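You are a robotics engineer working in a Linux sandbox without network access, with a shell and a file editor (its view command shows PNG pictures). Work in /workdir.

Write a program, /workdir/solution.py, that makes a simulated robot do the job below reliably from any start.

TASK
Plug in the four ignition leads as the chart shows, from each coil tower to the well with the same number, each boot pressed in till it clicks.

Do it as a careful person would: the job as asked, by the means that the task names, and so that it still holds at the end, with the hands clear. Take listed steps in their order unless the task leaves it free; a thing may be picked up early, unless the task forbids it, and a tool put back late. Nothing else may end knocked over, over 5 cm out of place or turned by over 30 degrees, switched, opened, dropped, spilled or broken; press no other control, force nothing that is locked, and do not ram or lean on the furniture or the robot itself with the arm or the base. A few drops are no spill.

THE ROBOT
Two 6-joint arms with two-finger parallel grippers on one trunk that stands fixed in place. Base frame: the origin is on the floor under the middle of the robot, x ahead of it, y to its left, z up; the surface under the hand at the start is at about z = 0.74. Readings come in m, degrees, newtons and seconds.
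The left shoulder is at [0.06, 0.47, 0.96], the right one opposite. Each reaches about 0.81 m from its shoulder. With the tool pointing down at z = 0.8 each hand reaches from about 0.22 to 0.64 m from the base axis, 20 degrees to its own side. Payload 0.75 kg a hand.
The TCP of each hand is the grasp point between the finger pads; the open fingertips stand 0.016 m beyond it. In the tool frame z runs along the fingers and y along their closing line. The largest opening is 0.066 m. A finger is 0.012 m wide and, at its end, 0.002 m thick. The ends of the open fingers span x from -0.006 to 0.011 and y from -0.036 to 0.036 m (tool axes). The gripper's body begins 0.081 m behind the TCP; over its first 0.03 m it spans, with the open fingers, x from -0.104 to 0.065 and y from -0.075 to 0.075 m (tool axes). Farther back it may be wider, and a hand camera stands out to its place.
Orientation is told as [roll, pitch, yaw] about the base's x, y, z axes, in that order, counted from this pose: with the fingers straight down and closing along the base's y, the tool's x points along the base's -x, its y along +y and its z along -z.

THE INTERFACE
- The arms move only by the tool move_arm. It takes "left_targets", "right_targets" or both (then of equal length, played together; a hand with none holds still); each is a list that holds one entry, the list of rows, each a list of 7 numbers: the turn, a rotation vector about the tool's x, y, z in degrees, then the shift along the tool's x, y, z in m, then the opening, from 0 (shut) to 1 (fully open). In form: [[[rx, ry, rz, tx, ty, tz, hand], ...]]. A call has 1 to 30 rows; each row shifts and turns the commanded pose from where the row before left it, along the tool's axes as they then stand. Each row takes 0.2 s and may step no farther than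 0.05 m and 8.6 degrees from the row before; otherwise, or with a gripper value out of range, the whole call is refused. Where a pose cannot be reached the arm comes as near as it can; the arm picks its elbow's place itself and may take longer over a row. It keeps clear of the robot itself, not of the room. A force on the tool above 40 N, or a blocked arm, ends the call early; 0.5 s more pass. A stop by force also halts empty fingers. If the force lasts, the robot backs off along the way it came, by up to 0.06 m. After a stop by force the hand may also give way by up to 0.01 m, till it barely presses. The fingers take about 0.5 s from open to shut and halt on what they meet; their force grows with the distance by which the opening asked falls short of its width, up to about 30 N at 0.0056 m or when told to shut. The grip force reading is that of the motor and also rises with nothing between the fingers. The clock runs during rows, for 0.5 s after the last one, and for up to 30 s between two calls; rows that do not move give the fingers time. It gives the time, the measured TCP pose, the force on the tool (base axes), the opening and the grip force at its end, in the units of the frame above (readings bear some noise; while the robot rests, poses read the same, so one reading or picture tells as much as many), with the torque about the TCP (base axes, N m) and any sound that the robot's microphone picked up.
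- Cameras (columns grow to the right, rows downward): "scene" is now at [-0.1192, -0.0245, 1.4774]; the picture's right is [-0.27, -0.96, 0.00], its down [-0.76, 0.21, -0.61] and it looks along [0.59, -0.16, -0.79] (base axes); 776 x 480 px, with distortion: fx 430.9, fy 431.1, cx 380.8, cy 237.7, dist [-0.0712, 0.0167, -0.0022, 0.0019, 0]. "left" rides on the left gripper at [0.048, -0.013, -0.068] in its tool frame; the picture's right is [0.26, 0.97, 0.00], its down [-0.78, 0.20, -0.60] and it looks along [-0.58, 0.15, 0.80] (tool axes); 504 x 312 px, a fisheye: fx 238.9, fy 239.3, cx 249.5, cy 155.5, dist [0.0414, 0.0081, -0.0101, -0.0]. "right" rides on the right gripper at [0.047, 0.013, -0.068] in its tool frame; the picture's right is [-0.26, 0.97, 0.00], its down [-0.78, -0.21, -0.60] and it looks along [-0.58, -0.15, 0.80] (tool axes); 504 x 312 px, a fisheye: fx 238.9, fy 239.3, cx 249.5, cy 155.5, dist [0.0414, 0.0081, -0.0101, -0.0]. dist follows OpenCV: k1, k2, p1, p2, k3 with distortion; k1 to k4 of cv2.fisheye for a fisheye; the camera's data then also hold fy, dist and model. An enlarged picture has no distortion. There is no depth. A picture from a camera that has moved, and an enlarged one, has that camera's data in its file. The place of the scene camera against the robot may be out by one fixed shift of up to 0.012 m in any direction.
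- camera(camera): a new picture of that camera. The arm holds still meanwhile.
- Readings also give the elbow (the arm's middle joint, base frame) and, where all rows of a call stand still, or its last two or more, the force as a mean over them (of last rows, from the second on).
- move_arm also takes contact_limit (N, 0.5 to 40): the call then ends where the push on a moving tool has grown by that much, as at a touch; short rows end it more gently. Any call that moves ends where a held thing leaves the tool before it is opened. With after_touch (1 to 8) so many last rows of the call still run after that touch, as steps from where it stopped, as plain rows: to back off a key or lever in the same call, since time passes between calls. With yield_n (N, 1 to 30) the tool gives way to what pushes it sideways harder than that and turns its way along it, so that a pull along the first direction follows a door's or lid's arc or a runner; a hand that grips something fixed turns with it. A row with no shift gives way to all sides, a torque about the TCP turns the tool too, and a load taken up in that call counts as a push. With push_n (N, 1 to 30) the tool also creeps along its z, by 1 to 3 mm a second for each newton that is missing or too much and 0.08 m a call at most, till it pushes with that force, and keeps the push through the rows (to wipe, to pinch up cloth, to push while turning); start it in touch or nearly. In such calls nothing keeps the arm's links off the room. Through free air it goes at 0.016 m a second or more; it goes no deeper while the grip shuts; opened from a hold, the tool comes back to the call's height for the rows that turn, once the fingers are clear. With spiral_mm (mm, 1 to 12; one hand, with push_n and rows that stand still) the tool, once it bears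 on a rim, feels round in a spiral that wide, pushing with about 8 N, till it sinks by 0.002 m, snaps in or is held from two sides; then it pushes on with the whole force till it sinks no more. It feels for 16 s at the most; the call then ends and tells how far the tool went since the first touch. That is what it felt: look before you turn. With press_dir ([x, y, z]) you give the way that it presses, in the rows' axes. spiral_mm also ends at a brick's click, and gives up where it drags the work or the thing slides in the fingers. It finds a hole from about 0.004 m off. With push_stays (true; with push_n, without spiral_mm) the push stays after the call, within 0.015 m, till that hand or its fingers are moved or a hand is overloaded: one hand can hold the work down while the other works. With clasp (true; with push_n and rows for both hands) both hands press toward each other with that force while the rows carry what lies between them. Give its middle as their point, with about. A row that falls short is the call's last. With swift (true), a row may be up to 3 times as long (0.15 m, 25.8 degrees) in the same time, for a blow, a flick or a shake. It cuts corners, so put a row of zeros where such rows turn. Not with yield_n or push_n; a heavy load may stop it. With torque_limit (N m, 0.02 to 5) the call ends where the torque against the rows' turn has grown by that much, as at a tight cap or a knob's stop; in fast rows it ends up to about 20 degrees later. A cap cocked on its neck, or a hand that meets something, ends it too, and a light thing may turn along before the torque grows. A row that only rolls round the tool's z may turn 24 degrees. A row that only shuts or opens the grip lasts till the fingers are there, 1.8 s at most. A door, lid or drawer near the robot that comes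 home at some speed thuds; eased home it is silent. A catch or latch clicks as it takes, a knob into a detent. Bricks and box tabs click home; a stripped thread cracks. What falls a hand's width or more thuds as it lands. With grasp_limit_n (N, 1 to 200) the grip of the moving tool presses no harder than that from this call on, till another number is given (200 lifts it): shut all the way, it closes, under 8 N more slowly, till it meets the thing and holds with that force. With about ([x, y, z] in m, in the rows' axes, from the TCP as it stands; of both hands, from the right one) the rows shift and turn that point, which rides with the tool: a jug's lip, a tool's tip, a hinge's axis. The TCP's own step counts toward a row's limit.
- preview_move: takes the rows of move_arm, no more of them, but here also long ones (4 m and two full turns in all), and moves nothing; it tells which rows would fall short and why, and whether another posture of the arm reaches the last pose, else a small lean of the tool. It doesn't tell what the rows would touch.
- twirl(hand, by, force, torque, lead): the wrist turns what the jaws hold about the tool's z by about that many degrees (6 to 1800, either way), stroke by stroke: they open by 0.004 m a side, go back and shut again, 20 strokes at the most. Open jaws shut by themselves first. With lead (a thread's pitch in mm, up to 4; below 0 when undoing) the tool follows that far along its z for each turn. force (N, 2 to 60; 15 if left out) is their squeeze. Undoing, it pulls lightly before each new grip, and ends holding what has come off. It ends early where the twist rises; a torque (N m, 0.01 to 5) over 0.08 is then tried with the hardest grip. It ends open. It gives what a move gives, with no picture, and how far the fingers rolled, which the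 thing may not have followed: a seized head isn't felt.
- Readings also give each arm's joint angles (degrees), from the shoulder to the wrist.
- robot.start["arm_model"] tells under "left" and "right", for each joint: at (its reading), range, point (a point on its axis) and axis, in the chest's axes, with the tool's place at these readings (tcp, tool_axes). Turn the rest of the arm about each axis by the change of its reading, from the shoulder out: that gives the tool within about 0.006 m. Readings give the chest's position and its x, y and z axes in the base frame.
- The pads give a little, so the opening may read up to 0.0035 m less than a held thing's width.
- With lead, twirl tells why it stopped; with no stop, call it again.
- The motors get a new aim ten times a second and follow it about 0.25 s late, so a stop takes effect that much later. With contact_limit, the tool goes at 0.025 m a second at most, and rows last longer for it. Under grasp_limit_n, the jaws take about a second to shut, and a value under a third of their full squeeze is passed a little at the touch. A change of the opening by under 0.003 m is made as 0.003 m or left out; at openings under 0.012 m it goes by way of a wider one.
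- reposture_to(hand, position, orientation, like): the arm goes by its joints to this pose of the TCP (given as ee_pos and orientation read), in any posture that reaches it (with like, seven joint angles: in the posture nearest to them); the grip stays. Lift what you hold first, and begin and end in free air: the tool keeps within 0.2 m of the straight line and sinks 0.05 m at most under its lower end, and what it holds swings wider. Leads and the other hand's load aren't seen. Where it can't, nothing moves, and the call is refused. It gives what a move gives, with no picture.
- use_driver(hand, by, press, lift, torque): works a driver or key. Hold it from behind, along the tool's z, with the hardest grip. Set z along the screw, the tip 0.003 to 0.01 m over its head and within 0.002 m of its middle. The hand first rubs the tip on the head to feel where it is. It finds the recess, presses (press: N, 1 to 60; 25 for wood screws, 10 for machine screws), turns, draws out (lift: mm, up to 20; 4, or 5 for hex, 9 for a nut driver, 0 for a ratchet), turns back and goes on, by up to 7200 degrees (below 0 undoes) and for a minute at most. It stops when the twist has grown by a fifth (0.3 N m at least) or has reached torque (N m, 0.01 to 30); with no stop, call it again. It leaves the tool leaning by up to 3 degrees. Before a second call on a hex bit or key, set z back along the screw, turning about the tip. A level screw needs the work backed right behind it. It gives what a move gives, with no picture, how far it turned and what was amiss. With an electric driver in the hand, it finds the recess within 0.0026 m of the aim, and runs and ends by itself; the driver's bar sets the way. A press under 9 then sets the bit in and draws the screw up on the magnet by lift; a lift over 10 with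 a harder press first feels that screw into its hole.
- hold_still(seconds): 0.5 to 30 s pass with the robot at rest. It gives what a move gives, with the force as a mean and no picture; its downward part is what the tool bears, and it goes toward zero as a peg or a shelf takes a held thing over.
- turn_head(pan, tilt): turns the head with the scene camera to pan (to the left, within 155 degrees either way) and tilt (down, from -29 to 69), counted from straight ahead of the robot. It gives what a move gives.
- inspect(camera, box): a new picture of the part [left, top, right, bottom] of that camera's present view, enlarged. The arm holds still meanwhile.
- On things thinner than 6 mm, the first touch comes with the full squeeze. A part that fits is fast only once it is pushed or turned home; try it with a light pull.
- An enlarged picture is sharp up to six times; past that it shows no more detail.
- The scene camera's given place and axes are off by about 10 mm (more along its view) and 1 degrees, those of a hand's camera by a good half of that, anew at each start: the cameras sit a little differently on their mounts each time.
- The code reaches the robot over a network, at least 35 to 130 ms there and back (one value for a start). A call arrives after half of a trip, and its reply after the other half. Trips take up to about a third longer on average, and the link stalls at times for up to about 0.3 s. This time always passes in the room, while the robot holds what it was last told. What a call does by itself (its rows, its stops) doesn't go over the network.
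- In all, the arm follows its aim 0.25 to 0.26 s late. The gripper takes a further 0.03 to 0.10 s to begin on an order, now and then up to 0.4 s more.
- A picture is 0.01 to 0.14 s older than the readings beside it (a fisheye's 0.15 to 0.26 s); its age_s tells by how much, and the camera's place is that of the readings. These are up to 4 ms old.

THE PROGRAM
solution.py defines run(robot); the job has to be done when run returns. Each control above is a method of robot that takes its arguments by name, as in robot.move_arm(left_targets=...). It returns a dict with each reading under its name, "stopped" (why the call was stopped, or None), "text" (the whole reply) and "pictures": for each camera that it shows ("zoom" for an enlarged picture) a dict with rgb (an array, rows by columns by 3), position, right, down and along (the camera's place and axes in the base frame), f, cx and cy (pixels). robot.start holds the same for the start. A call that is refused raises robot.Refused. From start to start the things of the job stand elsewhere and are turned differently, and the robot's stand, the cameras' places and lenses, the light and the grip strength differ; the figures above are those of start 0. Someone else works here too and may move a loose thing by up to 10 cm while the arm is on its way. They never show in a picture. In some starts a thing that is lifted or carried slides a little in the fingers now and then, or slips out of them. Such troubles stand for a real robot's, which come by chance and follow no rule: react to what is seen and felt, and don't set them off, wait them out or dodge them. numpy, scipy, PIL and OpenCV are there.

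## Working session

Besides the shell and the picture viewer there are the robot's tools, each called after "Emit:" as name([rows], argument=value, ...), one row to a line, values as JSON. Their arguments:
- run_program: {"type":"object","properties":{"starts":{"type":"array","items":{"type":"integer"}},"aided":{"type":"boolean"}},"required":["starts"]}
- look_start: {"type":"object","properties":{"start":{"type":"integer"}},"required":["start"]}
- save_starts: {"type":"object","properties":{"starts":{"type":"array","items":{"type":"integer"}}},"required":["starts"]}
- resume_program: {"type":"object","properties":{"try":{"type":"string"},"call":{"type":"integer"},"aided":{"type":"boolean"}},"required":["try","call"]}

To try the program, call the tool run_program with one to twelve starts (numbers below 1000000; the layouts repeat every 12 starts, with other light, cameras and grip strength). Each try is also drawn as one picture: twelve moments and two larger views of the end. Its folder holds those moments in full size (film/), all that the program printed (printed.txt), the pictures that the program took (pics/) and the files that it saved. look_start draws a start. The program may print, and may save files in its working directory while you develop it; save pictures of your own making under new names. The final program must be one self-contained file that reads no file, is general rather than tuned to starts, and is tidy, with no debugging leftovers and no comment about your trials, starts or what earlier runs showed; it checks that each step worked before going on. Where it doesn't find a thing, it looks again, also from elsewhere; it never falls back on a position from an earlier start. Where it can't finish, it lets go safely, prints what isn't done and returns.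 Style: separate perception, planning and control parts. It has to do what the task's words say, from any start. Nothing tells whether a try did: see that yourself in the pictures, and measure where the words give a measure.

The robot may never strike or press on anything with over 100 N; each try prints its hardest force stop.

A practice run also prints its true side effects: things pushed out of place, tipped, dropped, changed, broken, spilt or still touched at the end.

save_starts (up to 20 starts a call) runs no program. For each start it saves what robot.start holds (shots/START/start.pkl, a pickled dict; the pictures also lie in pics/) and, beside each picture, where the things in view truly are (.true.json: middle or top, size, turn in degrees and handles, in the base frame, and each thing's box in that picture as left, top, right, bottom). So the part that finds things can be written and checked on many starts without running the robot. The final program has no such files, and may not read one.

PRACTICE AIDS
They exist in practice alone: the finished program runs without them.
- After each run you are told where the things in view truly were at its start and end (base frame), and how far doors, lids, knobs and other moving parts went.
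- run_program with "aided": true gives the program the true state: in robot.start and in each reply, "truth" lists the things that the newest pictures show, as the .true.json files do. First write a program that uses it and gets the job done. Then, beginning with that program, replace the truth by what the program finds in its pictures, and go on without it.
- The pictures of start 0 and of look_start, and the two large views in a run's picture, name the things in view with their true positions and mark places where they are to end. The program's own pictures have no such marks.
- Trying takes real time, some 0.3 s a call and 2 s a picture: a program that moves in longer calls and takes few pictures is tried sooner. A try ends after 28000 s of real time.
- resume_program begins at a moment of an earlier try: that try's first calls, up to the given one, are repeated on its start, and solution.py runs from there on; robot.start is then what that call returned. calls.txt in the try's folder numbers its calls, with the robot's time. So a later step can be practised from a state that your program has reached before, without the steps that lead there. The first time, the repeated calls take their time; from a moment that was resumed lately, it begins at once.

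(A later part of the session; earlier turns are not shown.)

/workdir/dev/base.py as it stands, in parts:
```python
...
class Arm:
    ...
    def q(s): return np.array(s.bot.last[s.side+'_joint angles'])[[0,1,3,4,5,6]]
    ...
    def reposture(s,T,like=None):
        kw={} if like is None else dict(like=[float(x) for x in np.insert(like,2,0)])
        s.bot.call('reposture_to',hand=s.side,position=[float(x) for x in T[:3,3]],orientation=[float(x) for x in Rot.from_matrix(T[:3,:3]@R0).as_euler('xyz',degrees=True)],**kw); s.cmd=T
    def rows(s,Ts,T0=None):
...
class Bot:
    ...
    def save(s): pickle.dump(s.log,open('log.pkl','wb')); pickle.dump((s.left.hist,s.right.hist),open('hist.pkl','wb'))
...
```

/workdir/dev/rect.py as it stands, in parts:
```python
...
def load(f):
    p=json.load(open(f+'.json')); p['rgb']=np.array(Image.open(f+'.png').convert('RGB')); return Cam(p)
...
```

View /workdir/tmp/a.png

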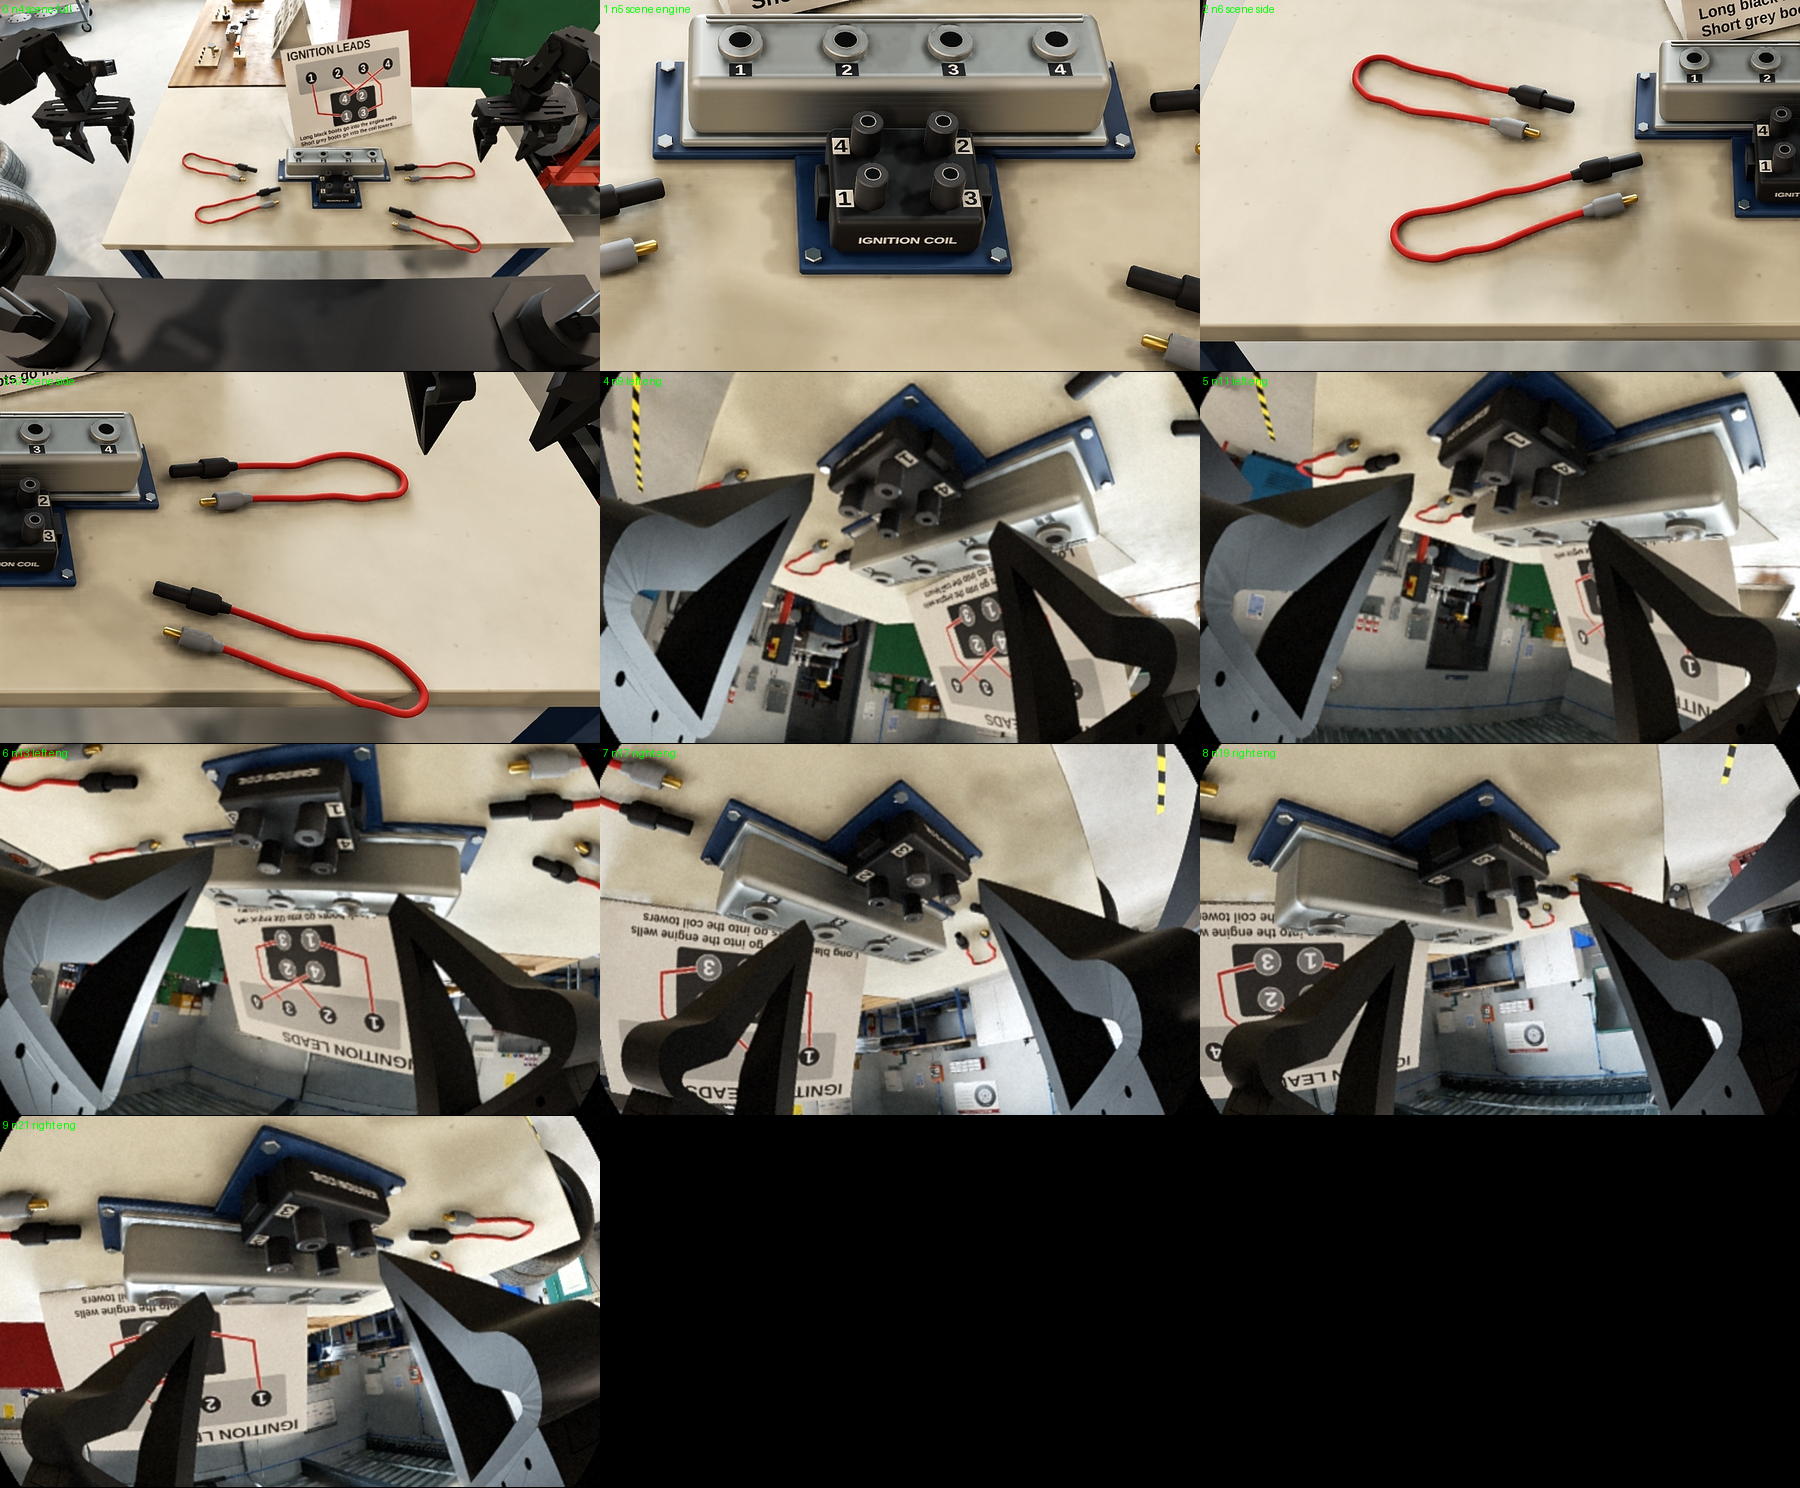

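```bash
cd /workdir; python3 - <<'E'
import pickle,glob
for r in sorted(glob.glob('runs/*')):
    try: log=pickle.load(open(r+'/log.pkl','rb'))
    except Exception as e: continue
    print(r,' '.join(f"{i}:{e['cam'][0]}/{e['tag']}" for i,e in enumerate(log)))
E
python3 - <<'E'
from PIL import Image
M=Image.new('RGB',(4*485,3*300))
for i in range(12): M.paste(Image.open(f'/workdir/shots/{i}/pics/000_scene.png').resize((485,300)),((i%4)*485,(i//4)*300))
M.save('/workdir/tmp/b.png')
E
```

```text
runs/003_start0 0:l/ 1:s/ 2:s/ 3:l/ 4:s/
runs/004_start0 0:s/ 1:l/ 2:l/ 3:s/ 4:l/ 5:l/ 6:s/ 7:l/ 8:s/ 9:l/ 10:s/ 11:l/ 12:s/
runs/005_start0 0:s/full 1:s/engine 2:s/side 3:s/side 4:l/eng 5:l/eng 6:l/eng 7:r/eng 8:r/eng 9:r/eng
runs/005_start1 0:s/full 1:s/engine 2:s/side 3:s/side 4:l/eng 5:l/eng 6:l/eng 7:r/eng 8:r/eng 9:r/eng
runs/005_start5 0:s/full 1:s/engine 2:s/side 3:s/side 4:l/eng 5:l/eng 6:l/eng 7:r/eng 8:r/eng 9:r/eng
runs/006_start0 0:s/ 1:s/ 2:l/ 3:l/ 4:l/ 5:s/ 6:l/ 7:s/ 8:l/ 9:l/ 10:s/
runs/007_start0 0:s/ 1:s/ 2:l/ 3:l/ 4:l/ 5:s/ 6:l/ 7:l/ 8:l/ 9:l/ 10:l/ 11:l/ 12:s/
runs/008_start0 
runs/008_start6 
runs/009_start0 0:s/ 1:s/ 2:l/ 3:l/ 4:l/ 5:s/ 6:l/ 7:s/ 8:l/ 9:l/ 10:s/
runs/010_start0 0:s/ 1:s/ 2:l/ 3:l/ 4:l/ 5:l/ 6:l/ 7:l/ 8:l/ 9:l/ 10:l/ 11:l/ 12:l/ 13:l/ 14:s/
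runs/012_start0 0:s/ 1:s/ 2:l/ 3:l/ 4:l/ 5:l/ 6:l/ 7:l/ 8:l/ 9:l/ 10:l/ 11:l/ 12:l/ 13:l/ 14:l/ 15:s/
runs/013_start0 0:s/ 1:l/pre 2:l/got 3:s/p 4:s/p 5:s/p 6:s/p 7:s/p 8:s/p 9:l/p
runs/013_start8 0:s/ 1:l/pre 2:l/got 3:s/p 4:s/p 5:s/p 6:s/p 7:s/p 8:s/p 9:l/p
```

View /workdir/tmp/b.png

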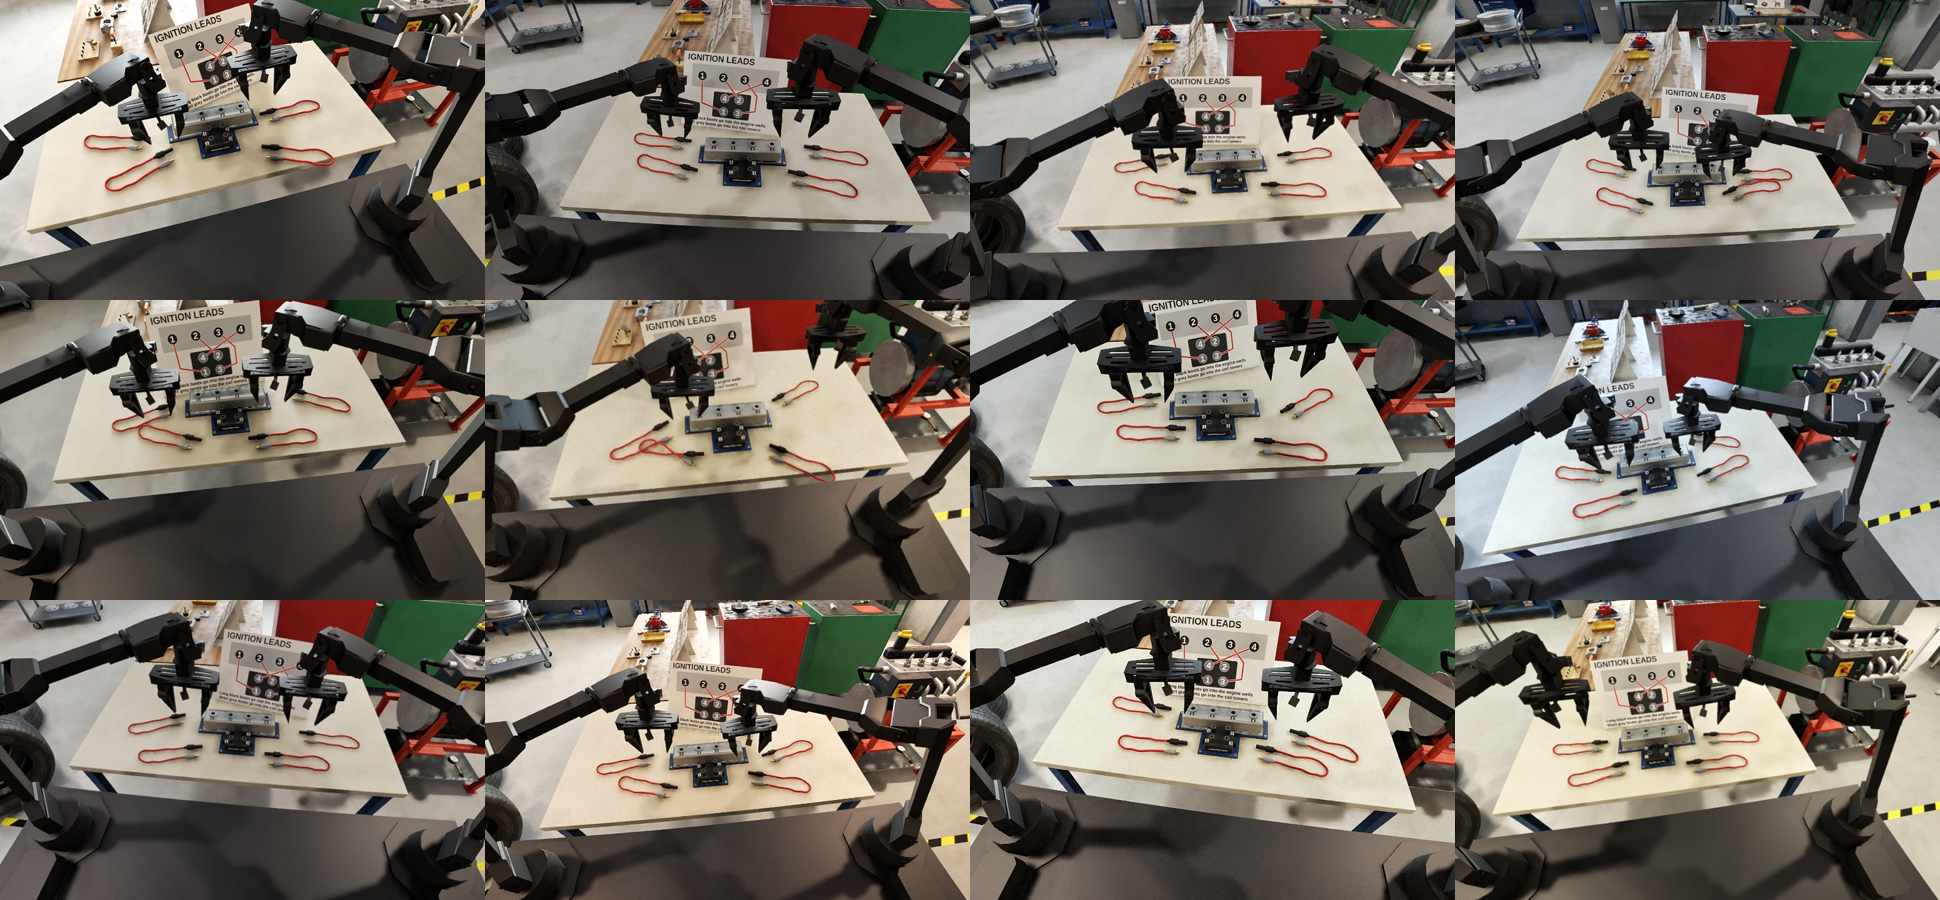

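```bash
cd /workdir; python3 - <<'E'
import pickle
from PIL import Image
it=[('013_start0',1),('013_start0',2),('013_start0',9),('012_start0',2),('012_start0',3),('012_start0',4),('012_start0',6),('012_start0',14),('013_start0',6)]
M=Image.new('RGB',(3*640,3*396))
for i,(r,j) in enumerate(it):
    e=pickle.load(open(f'runs/{r}/log.pkl','rb'))[j]
    M.paste(Image.fromarray(e['pic']['rgb']).resize((640,396),Image.LANCZOS),((i%3)*640,(i//3)*396))
M.save('tmp/b.png')
E
```

```text
(no output)
```

View /workdir/tmp/b.png

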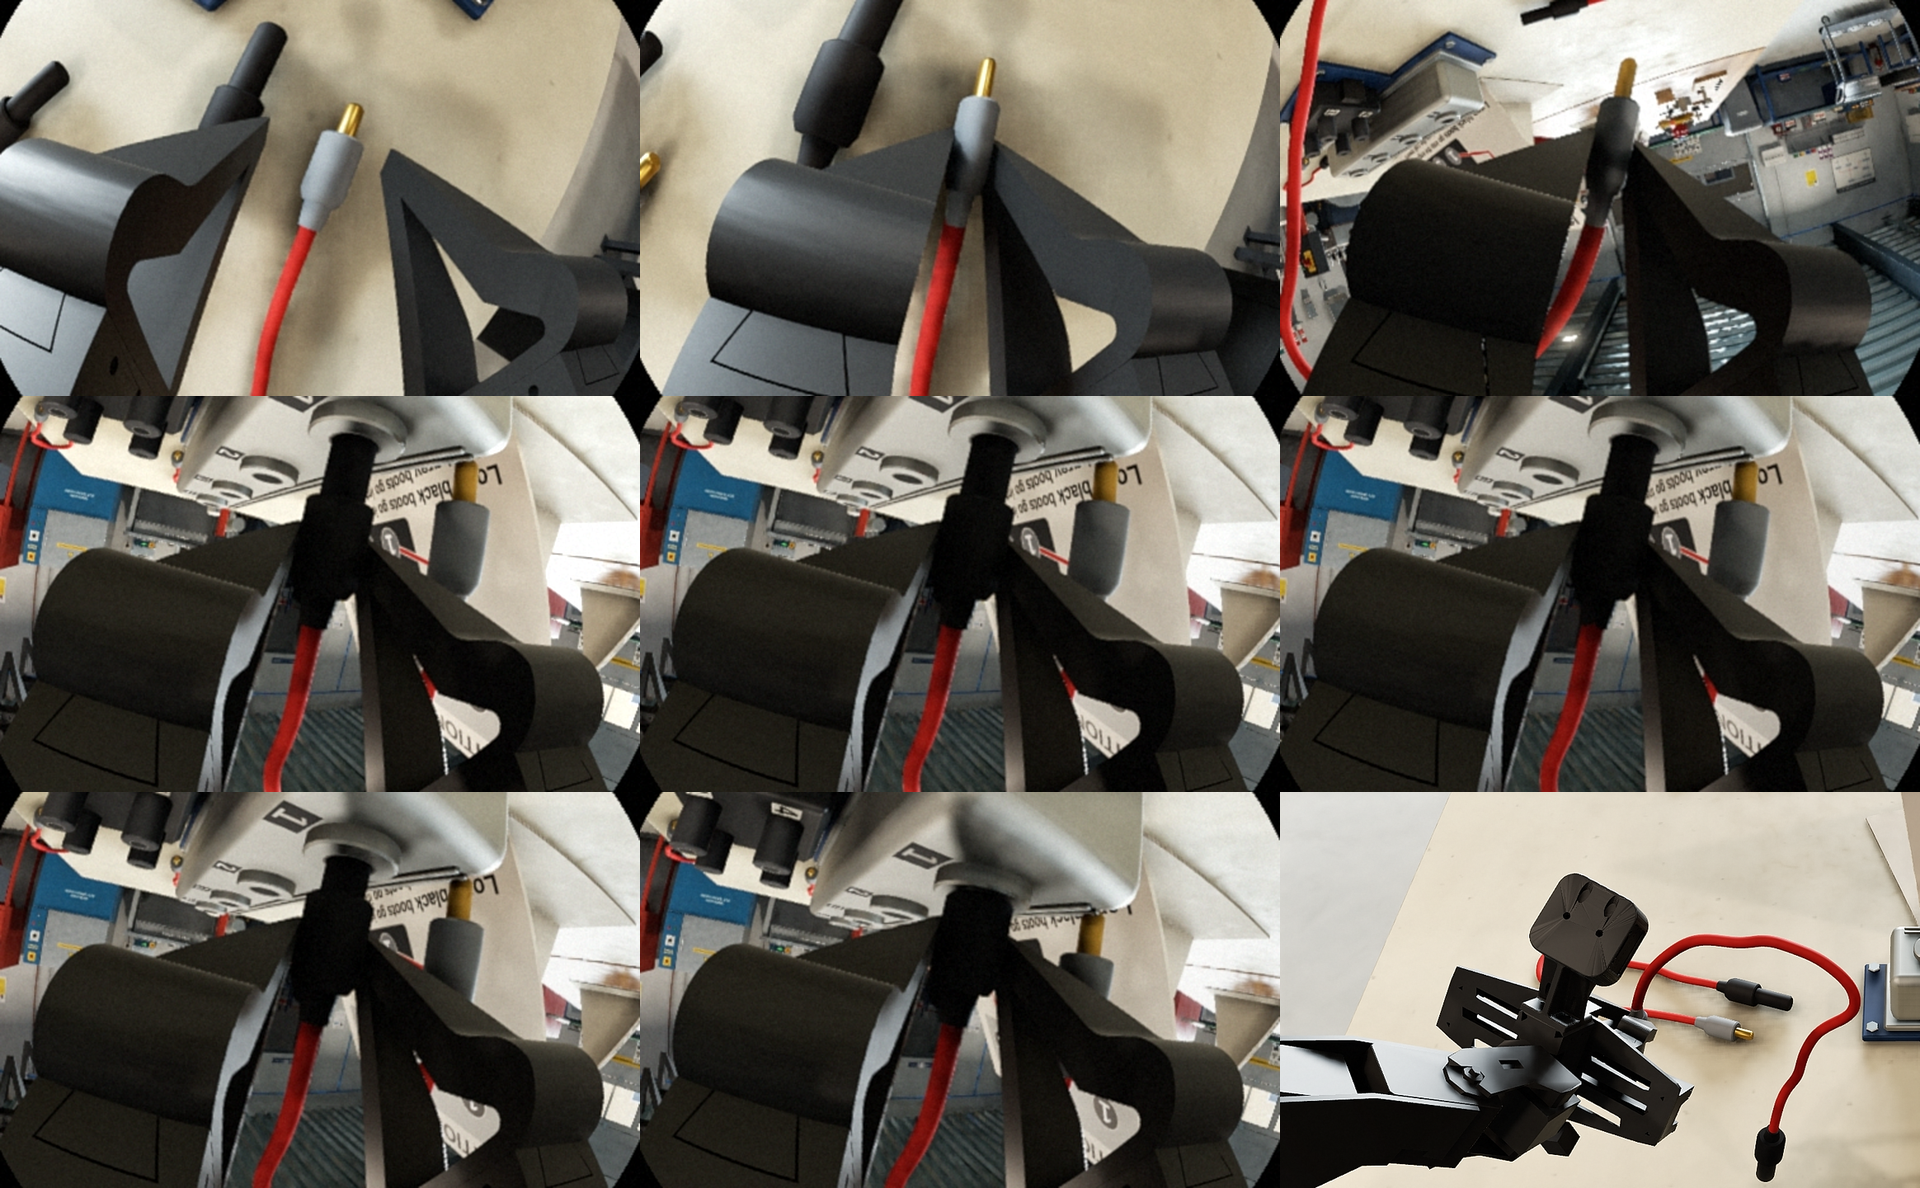

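```bash
cd /workdir; python3 - <<'E'
import pickle
from PIL import Image
M=Image.new('RGB',(2*970,2*600))
for i,(r,j) in enumerate([('005_start0',1),('005_start5',1),('005_start1',4),('005_start5',7)]):
    e=pickle.load(open(f'runs/{r}/log.pkl','rb'))[j]
    M.paste(Image.fromarray(e['pic']['rgb']).resize((970,600),Image.LANCZOS),((i%2)*970,(i//2)*600))
M.save('tmp/b.png')
E
```

```text
(no output)
```

View /workdir/tmp/b.png

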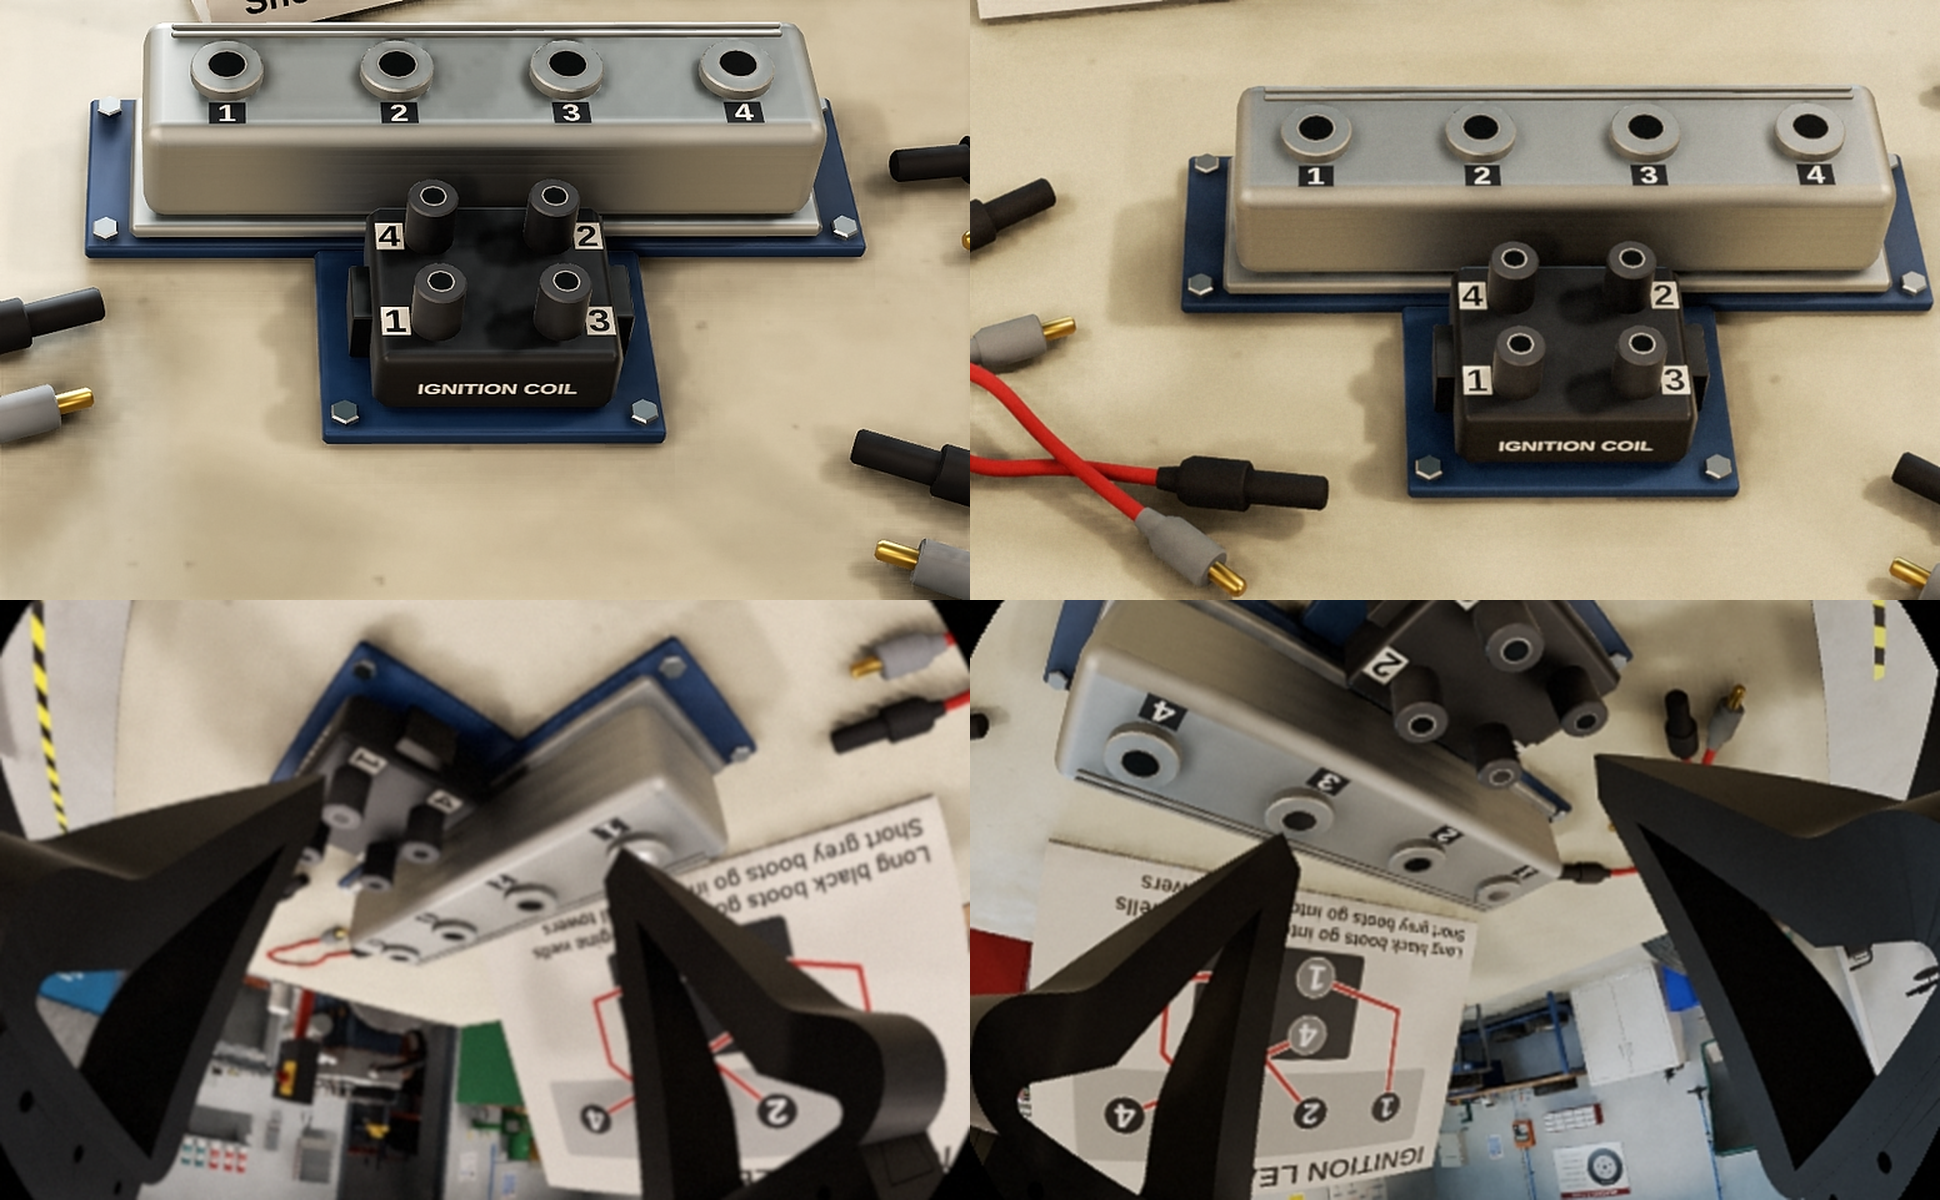

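```bash
mkdir -p /workdir/src; cd /workdir/src
cat > p0_geometry.py <<'E'
"""Plugs four ignition leads from the coil towers into the wells with the same number.

For each lead one hand picks the grey boot off the table and holds it up, and the other hand
takes the hanging black boot. Each boot is then measured in the fingers and against the engine
with the hand's camera, set over its socket and pressed in until the snap is heard.
"""
import itertools
from collections import namedtuple

import cv2
import numpy as np
from scipy.spatial.transform import Rotation

# ======================================================================================
# Geometry
# ======================================================================================

TABLE = 0.74
EX, EY, UP = np.eye(3)


def norm(v):
    return np.linalg.norm(v, axis=-1)


def unit(v):
    v = np.asarray(v, float)
    return v / (norm(v)[..., None] + 1e-12)


def flat(v):
    return np.asarray(v, float) * [1, 1, 0]


def wrap(degrees):
    return (degrees + 180) % 360 - 180


def angle(a, b):
    return np.degrees(np.arccos(np.clip(unit(a) @ unit(b), -1, 1)))


def turn(vector):
    """Rotation matrix of a rotation vector in degrees."""
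    return cv2.Rodrigues(np.radians(np.asarray(vector, float)))[0]


def turn_of(R):
    """Rotation vector, in degrees, of a rotation matrix."""
    return Rotation.from_matrix(R).as_rotvec(degrees=True)


def frame(z, x):
    """Rotation whose third axis is z and whose first axis is as near to x as can be."""
    z = unit(z)
    y = unit(np.cross(z, x))
    return np.column_stack([np.cross(y, z), y, z])


def pose(R=np.eye(3), p=(0, 0, 0)):
    T = np.eye(4)
    T[:3, :3], T[:3, 3] = R, p
    return T


def inverse(T):
    return pose(T[:3, :3].T, -T[:3, :3].T @ T[:3, 3])


def apply(T, points):
    return np.asarray(points, float) @ T[:3, :3].T + T[:3, 3]


def shifted(T, shift):
    return pose(T[:3, :3], T[:3, 3] + shift)


def nudge(x, about=(0, 0, 0)):
    """Small motion: a turn x[:3] (degrees) about a point, then a shift x[3:6]."""
    R = turn(x[:3])
    return pose(R, about - R @ about + x[3:6])


E
cat > p1_fit.py <<'E'
# ======================================================================================
# Perception: cameras and the fitting of outlines to pictures
# ======================================================================================

# How the colour changes from inside an outline to outside it; ANY takes every change.
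DARK, BRIGHT, ANY = unit([1, 1, 1]), -unit([1, 1, 1]), np.zeros(3)
RED, GOLD = unit([-2, 1, 1]), unit([-1, -1, 2])

Outline = namedtuple("Outline", "point tangent outward contrast")
Fit = namedtuple("Fit", "pose x support cost")


def join(outlines):
    return Outline(*map(np.concatenate, zip(*outlines)))


def select(outline, keep):
    return Outline(*(part[keep] for part in outline))


def piece(point, tangent, outward, contrast):
    point = np.atleast_2d(point)
    return Outline(point, *(np.broadcast_to(v, point.shape) for v in (tangent, outward, contrast)))


def segment(a, b, outward, contrast, spacing=0.003):
    a, b = np.asarray(a, float), np.asarray(b, float)
    n = max(int(norm(b - a) / spacing), 1)
    return piece(a + np.outer((np.arange(n) + 0.5) / n, b - a), unit(b - a), outward, contrast)


def circle(centre, radius, contrast, n=16):
    a = np.arange(n) * 2 * np.pi / n
    outward = np.column_stack([np.cos(a), np.sin(a), 0 * a])
    return piece(centre + radius * outward, np.cross(UP, outward), outward, contrast)


def rectangle(centre, half, contrast):
    return join([segment(centre + (n - t) * half, centre + (n + t) * half, n, contrast)
                 for n, t in ((EX, EY), (-EX, EY), (EY, EX), (-EY, EX))])


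def behind_boxes(eye, points, boxes):
    """Which points are hidden from the eye by boxes given as (low corner, high corner)."""
    ray = points - eye + 1e-9
    hidden = np.zeros(len(points), bool)
    for low, high in boxes:
        a, b = (low - eye) / ray, (high - eye) / ray
        enter, leave = np.minimum(a, b).max(1), np.maximum(a, b).min(1)
        hidden |= (enter < leave) & (enter < 0.99) & (leave > 0)
    return hidden


class View:
    """A picture with the model and the place of its camera."""

    def __init__(self, picture):
        self.rgb = np.asarray(picture["rgb"])
        self.size = np.array(self.rgb.shape[1::-1])
        self.focal = np.array([picture["f"], picture.get("fy", picture["f"])])
        self.centre = np.array([picture["cx"], picture["cy"]])
        self.fisheye = picture.get("model") == "fisheye"
        self.dist = np.asarray(picture.get("dist", np.zeros(5)), float)
        u, _, vt = np.linalg.svd(np.column_stack([picture[k] for k in ("right", "down", "along")]))
        self.pose = pose(u @ vt, picture["position"])
        self.smooth = cv2.GaussianBlur(self.rgb.astype(np.float32), (0, 0), 0.7)
        self._slopes = {}

    def pixels(self, points):
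        """Pixels of points given in the camera's frame."""
        x, y, z = np.moveaxis(np.asarray(points, float), -1, 0)
        if self.fisheye:
            r = np.hypot(x, y) + 1e-12
            t = np.minimum(np.arctan2(r, z), 1.45)
            gain = t * np.polyval([*self.dist[::-1], 1], t * t) / r
            a, b = x * gain, y * gain
        else:
            k1, k2, p1, p2, k3 = self.dist
            a, b = x / np.maximum(z, 1e-3), y / np.maximum(z, 1e-3)
            r2 = np.minimum(a * a + b * b, 4)
            gain = np.polyval([k3, k2, k1, 1], r2)
            a, b = (a * gain + 2 * p1 * a * b + p2 * (r2 + 2 * a * a),
                    b * gain + 2 * p2 * a * b + p1 * (r2 + 2 * b * b))
        return np.stack([a, b], -1) * self.focal + self.centre

    def project(self, points):
        """Pixels of points given in the base frame."""
        return self.pixels(apply(inverse(self.pose), points))

    def rays(self, pixels):
        """Directions of pixels in the base frame."""
        pixels = np.asarray(pixels, float)
        m = (pixels - self.centre) / self.focal
        for _ in range(8):
            r = norm(m)[..., None] + 1e-9
            ray = np.concatenate([m * np.sin(r) / r, np.cos(r)] if self.fisheye else [m, r * 0 + 1], -1)
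            m = m + (pixels - self.pixels(ray)) / self.focal
        return unit(ray) @ self.pose[:3, :3].T

    def at_height(self, pixels, z):
        ray, eye = self.rays(pixels), self.pose[:3, 3]
        return eye + ray * ((z - eye[2]) / ray[..., 2:])

    def shows(self, pixels, margin=3):
        inside = ((pixels > margin) & (pixels < self.size - 1 - margin)).all(-1)
        return inside & (norm((pixels - self.centre) / self.focal) < 1.08) if self.fisheye else inside

    @staticmethod
    def sample(image, pixels):
        grid = pixels.reshape(len(pixels), -1, 2).astype(np.float32)
        values = cv2.remap(image, grid, None, cv2.INTER_LINEAR)
        return values.reshape(pixels.shape[:-1] + image.shape[2:])

    def slopes(self, blur):
        """Colour gradients along the columns and the rows, and the brightness round about."""
        if blur not in self._slopes:
            image = cv2.GaussianBlur(self.rgb.astype(np.float32), (0, 0), blur)
            level = cv2.GaussianBlur(image.mean(2), (0, 0), 5)[..., None] + 40
            self._slopes[blur] = [cv2.Scharr(image, -1, *order) * (blur + 0.6) / 32 / level
                                  for order in ((1, 0), (0, 1))]
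        return self._slopes[blur]

    def edge_strength(self, pixels, normal, contrast, blur):
        """Strength, 0 to 1, of the wanted edge of each outline point at several pixels."""
        gx, gy = (self.sample(g, pixels) for g in self.slopes(blur))
        nx, ny = normal[:, :1, None], normal[:, 1:, None]
        across, along = gx * nx + gy * ny, gy * nx - gx * ny
        signed = np.einsum("nkc,nc->nk", across, contrast)
        strength = np.where(contrast.any(1)[:, None], signed, 0.6 * norm(across)) - 0.3 * norm(along)
        strength = np.maximum(strength, 0)
        return strength / (strength + 0.08)


class Fitter:
    """Fits a shape to a view.

    shape(eye, x) gives the outline that an eye in the shape's own frame sees, and place(x) the
    shape's pose in the base frame. The parameters x are expected near 0, within about spread.
    hidden(points), for points in the base frame, tells which of them something else covers.
    """

    def __init__(self, view, shape, place, spread, hidden=None):
        self.view, self.shape, self.place, self.hidden = view, shape, place, hidden
        self.spread = np.asarray(spread, float)
        self.to_camera = inverse(view.pose)

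    def pixels(self, x, points):
        return self.view.pixels(apply(self.to_camera @ self.place(x), points))

    def contour(self, x):
        """The visible outline with its pixels and their outward normals."""
        T = self.place(x)
        outline = self.shape(apply(inverse(T), self.view.pose[:3, 3]), x)
        pixels = self.pixels(x, outline.point)
        along = self.pixels(x, outline.point + 2e-4 * outline.tangent) - pixels
        out = self.pixels(x, outline.point + 2e-4 * outline.outward) - pixels
        normal = unit(along[:, ::-1] * [1, -1])
        normal *= np.sign((normal * out).sum(1))[:, None]
        keep = self.view.shows(pixels)
        if self.hidden:
            keep &= ~self.hidden(apply(T, outline.point))
        return select(outline, keep), pixels[keep], normal[keep]

    def solve(self, x, points, normal, target, weight, tolerance):
        """Robust least squares that brings the points onto their target lines."""
        for _ in range(3):
            now = self.pixels(x, points)
            error = ((target - now) * normal).sum(1)
            J = np.column_stack([((self.pixels(x + step, points) - now) * normal).sum(1) * 100
                                 for step in np.diag(self.spread) / 100])
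            w = weight / (1 + (error / tolerance) ** 2) / max(tolerance, 1) ** 2
            x = x + self.spread * np.linalg.solve(J.T @ (J * w[:, None]) + np.eye(len(x)),
                                                  J.T @ (w * error) - x / self.spread)
        return x

    def matches(self, x, reach):
        """For each outline point, the best edge within reach along its normal."""
        outline, pixels, normal = self.contour(x)
        if len(pixels) < 8:
            return None
        steps = np.arange(-reach - 0.5, reach + 0.6, 0.5)
        strength = self.view.edge_strength(pixels[:, None] + normal[:, None] * steps[:, None], normal,
                                           outline.contrast, 0.7 if reach < 5 else 1.3)
        before, mid, after = strength[:, :-2], strength[:, 1:-1], strength[:, 2:]
        merit = mid * ((mid >= before) & (mid > after)) * np.exp(-(steps[1:-1] / reach) ** 2)
        best = np.arange(len(pixels)), merit.argmax(1)
        bend = np.minimum(before[best] + after[best] - 2 * mid[best], -1e-6)
        offset = steps[1:-1][best[1]] + np.clip(0.25 * (before[best] - after[best]) / bend, -0.5, 0.5)
        return outline, pixels, normal, offset, mid[best] * (merit[best] > 0)

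    def refine(self, x, reaches=(8, 6, 4, 3, 2, 2)):
        for reach in reaches:
            found = self.matches(x, reach)
            if found is None:
                return Fit(self.place(x), x, 0, np.inf)
            outline, pixels, normal, offset, strength = found
            x = self.solve(x, outline.point, normal, pixels + normal * offset[:, None], strength, reach / 3)
        support = strength * np.exp(-(offset / 1.5) ** 2)
        return Fit(self.place(x), x, support.mean(), ((x / self.spread) ** 2).sum() / 2 - support.sum())

    def slide(self, x, reach):
        """Slides the outline over the picture; gives the two best places as (score, x, shift)."""
        outline, pixels, normal = self.contour(x)
        if len(pixels) < 8:
            return []
        steps = np.arange(-reach, reach + 1, 2.0)
        shifts = np.stack(np.meshgrid(steps, steps), -1).reshape(-1, 2)
        score = self.view.edge_strength(pixels[:, None] + shifts, normal, outline.contrast, 2.0).mean(0)
        first = score.argmax()
        second = (score * (norm(shifts - shifts[first]) > 8)).argmax()
        return [(score[i], x, shifts[i]) for i in (first, second)]

    def search(self, guesses, reach, keep=6):
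        """The best fit from some guesses of x, each of which may be off by reach pixels."""
        places = [p for x in guesses for p in self.slide(np.asarray(x, float), reach)]
        fits = [Fit(self.place(0 * self.spread), 0 * self.spread, 0, np.inf)]
        for _, x, shift in sorted(places, key=lambda p: -p[0])[:keep]:
            outline, pixels, normal = self.contour(x)
            fits.append(self.refine(self.solve(x, outline.point, normal, pixels + shift, 1000, 100)))
        return min(fits, key=lambda fit: fit.cost)


E
cat > ../dev/engmodel.py <<'E'
PAR=dict(pitch=.070,wz=.074,wr=.0076,cr=.015,cz=.070,lx=-.022,lhx=.0055,lhy=.0075,tx=-.087,tpx=.022,tpy=.024,tz=.068,tr=.0103,thr=.0045,
 kz=.046,tly=.042,tlx=0.,tlhx=.0065,tlhy=.0055,px=.045,pxb=.045,py=.165,qx=-.142,qy=.068,pz=.007,fx=.037,fy=.147,fz=.008)
def eng_shape(p):
    p=namedtuple('p',p)(**p)
    wells=[np.array([0,(1.5-i)*p.pitch,p.wz]) for i in range(4)]
    towers=[np.array([p.tx+a*p.tpx,b*p.tpy,p.tz]) for a in(1,-1) for b in(1,-1)]
    boxes=[([-.031,-.139,0],[.031,.139,p.cz-.002]),([-.123,-.049,0],[-.051,.049,p.kz-.001]),([-.101,-.057,0],[-.073,.057,.036])]
    boxes+=[(t-[.009,.009,.03],t+[.009,.009,-.001]) for t in towers]+[(w-[.012,.012,.01],w+[.012,.012,-.001]) for w in wells]
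    def shape(eye,x=None,cull=True):
        out=[]
        ring=[(p.pxb,p.py),(-p.px,p.py),(-p.px,p.qy),(p.qx,p.qy),(p.qx,-p.qy),(-p.px,-p.qy),(-p.px,-p.py),(p.pxb,-p.py)]
        for i in range(8):
            a,b=np.array([*ring[i],0]),np.array([*ring[(i+1)%8],0]); n=np.cross(unit(b-a),UP); t=unit(b-a)
            z=UP*(0 if (eye-a)@n>0 else p.pz); m=[16,22,22,30,22,22,16,60][[0,1,2,3,4,5,6,7][i]]; m=[60,22,22,30,22,22,16,60][i] if i else 16
            out.append(piece(a+z+np.outer(np.linspace(.04,.96,m),b-a),t,n,DARK))
        for n,t,h,l,m in ((-EX,EY,p.fx,p.fy,50),(EY,EX,p.fy,p.fx,12),(-EY,EX,p.fy,p.fx,12)):
            if eye@n>h: out.append(piece(n*h+UP*p.fz+np.outer(np.linspace(-.93,.93,m),t*l),t,n,BRIGHT))
        def rect(c,h,k): return join([piece(c+n*h+np.outer([-.6,-.2,.2,.6],t*h),t,n,k) for n,t in((EX,EY),(-EX,EY),(EY,EX),(-EY,EX))])
        for w in wells:
            out+=[circle(w,p.wr,DARK),circle(w,p.cr,ANY),rect(np.array([p.lx,w[1],p.cz]),np.array([p.lhx,p.lhy,0]),DARK)]
        for t in towers:
            out+=[circle(t,p.thr,DARK,12),circle(t,p.tr,ANY),rect(np.array([t[0]+p.tlx,np.sign(t[1])*p.tly,p.kz]),np.array([p.tlhx,p.tlhy,0]),BRIGHT)]
            side=unit(np.cross(UP,eye-t))
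            out+=[piece(t+s*side*p.tr-np.outer([.003,.007,.011,.015],UP),UP,s*side,DARK) for s in(1,-1)]
        o=join(out)
        return select(o,~behind_boxes(eye,o.point,[(np.array(a),np.array(b)) for a,b in boxes])) if cull else o
    return shape
def overlay(F,x,k=2,reach=2):
    im=cv2.resize(F.view.rgb,None,fx=k,fy=k,interpolation=cv2.INTER_CUBIC).copy()
    m=F.matches(x,reach)
    if m is None: return im
    o,px,n,off,st=m
    for p,d,s in zip(px,off,st):
        good=s*np.exp(-(d/1.5)**2)>0.25
        cv2.circle(im,tuple(int(v) for v in np.round(((p+.5)*k-.5)*16)),int(16*0.9),(0,255,0) if good else (255,0,255),-1,cv2.LINE_AA,4)
    return im
def sheet(ims,cols,W,path='/workdir/tmp/a.png'):
    from PIL import Image
    H=int(W*.62); M=Image.new('RGB',(W*cols,H*((len(ims)+cols-1)//cols)))
    for i,a in enumerate(ims):
        im=Image.fromarray(a); k=min(W/im.width,H/im.height); M.paste(im.resize((int(im.width*k),int(im.height*k)),Image.LANCZOS),((i%cols)*W,(i//cols)*H))
    M.save(path)
def finger_hidden(view,T,w):
    Ti=inverse(T); eye=apply(Ti,view.pose[:3,3])
    def hidden(P):
        d=apply(Ti,P)-eye; t=(0.004-eye[0])/np.minimum(d[:,0],-1e-6); q=eye+d*t[:,None]; y=np.abs(q[:,1])-w/2
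        return (y>-0.004)&(q[:,2]<0.022-1.5*y)|(d[:,0]>=0)
    return hidden
E
cat > ../dev/t1.py <<'E'
import pickle,time
for f in ('src/p0_geometry.py','src/p1_fit.py','dev/engmodel.py'): exec(open('/workdir/'+f).read())
np.set_printoptions(precision=4,suppress=True,linewidth=200)
shape=eng_shape(PAR); ims=[]; res=[]
for st in (0,1,5):
    log=pickle.load(open(f'/workdir/runs/005_start{st}/log.pkl','rb'))
    v=View(log[0]['pic']); t=time.time()
    F=Fitter(v,shape,lambda x:pose(turn(UP*x[2]),[0.56+x[0],x[1],TABLE]),[.1,.1,15])
    f=F.search([[0,y,a] for y in(-.06,.06) for a in(-12,-6,0,6,12)],40); print(st,f.x,f.support,f.cost,time.time()-t)
    E=f.pose
    for j in (1,4,5,6,7,8,9):
        e=log[j]; v=View(e['pic']); t=time.time(); sc=e['cam']=='scene'
        hid=None if sc else finger_hidden(v,e['TL' if e['cam']=='left' else 'TR'],0.066)
        c=apply(inverse(E),v.pose[:3,3])*(not sc)
        F=Fitter(v,shape,lambda x:E@nudge(x,c),[1,1,2,.01,.01,.01] if sc else [3,3,3,.012,.012,.012],hid)
        ax=E[:3,:3].T@v.pose[:3,2]
        f=F.search([np.r_[ax*a,ax*d] for a in(-4,0,4) for d in(-.015,0,.015)] if not sc else [np.zeros(6)],40); print('  ',j,f.x,round(f.support,2),round(f.cost),round(time.time()-t,1))
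        if sc: E=f.pose
        ims.append(overlay(F,f.x)); res.append((st,j,f.pose))
pickle.dump(res,open('/workdir/tmp/eng.pkl','wb'))
sheet([ims[i] for i in (0,1,2,3,4,6,8,9,11,15,18,20)],3,660)
E
cd /workdir; python3 dev/t1.py
```

```text
0 [-0.0001 -0.1146  0.2035] 0.5500468364341775 -316.1706353379889 1.2951180934906006
   1 [-0.0309 -1.229   0.0516  0.0009 -0.0012 -0.003 ] 0.52 -297 0.2
   4 [ 1.5694 -1.6899 -0.5796  0.0055  0.0121 -0.0091] 0.5 -244 0.9
   5 [ 0.5055 -0.3559 -0.0665 -0.001   0.0081 -0.0082] 0.39 -160 0.9
   6 [ 0.5094 -1.6023 -0.0435  0.001   0.0072 -0.0113] 0.42 -205 0.9
   7 [ 1.3342 -1.3166 -1.5137  0.015   0.025  -0.0023] 0.48 -242 1.0
   8 [ 2.0797 -3.2435 -3.5886  0.0159  0.0254 -0.005 ] 0.39 -167 0.8
   9 [ 0.3921 -0.6183 -2.7665  0.019   0.0232  0.0038] 0.44 -208 0.9
1 [-0.0389 -0.0346  0.3383] 0.5701515416980921 -331.69244970457027 1.234083890914917
   1 [-0.2682 -1.1011 -0.1745 -0.0064 -0.001   0.0064] 0.53 -305 0.2
   4 [-2.3764  0.7325  4.4606 -0.0025 -0.0261 -0.0106] 0.45 -199 0.9
   5 [-0.6711  1.5914  6.9829 -0.0027 -0.0157 -0.0056] 0.4 -154 0.8
   6 [-0.4027  2.8617  6.2473 -0.0018 -0.0158 -0.0114] 0.41 -162 0.8
   7 [-0.0558 -2.3711 -0.4992 -0.0047 -0.0048 -0.0027] 0.48 -205 0.9
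   8 [-0.8413 -1.5024 -2.5964 -0.0086 -0.0128 -0.0006] 0.45 -158 0.8
   9 [-2.2073 -1.8818 -0.9121  0.0005 -0.0109 -0.0053] 0.39 -177 0.9
5 [-0.0255 -0.0988 -0.0288] 0.4316206395564234 -249.38771905179996 1.183823585510254
   1 [-0.0826 -2.2238  0.3128 -0.0185  0.0024  0.0225] 0.47 -263 0.2
   4 [-2.0651 -0.0746 -0.2909  0.005  -0.0092 -0.0253] 0.51 -215 0.9
   5 [ 0.7259 -0.1094  3.1978  0.0103 -0.0021 -0.0134] 0.39 -162 0.8
   6 [ 1.3355  3.1603  3.0108 -0.0021 -0.0008 -0.0203] 0.47 -174 0.8
   7 [-0.5359 -1.7586 -1.3666 -0.0076 -0.0025 -0.0247] 0.49 -180 0.8
   8 [-3.8423  6.8583 -0.8884 -0.0078 -0.0139 -0.0018] 0.24 -76 0.8
   9 [-1.7973  6.0656 -2.7774 -0.0062 -0.0014 -0.0038] 0.28 -103 1.0
```

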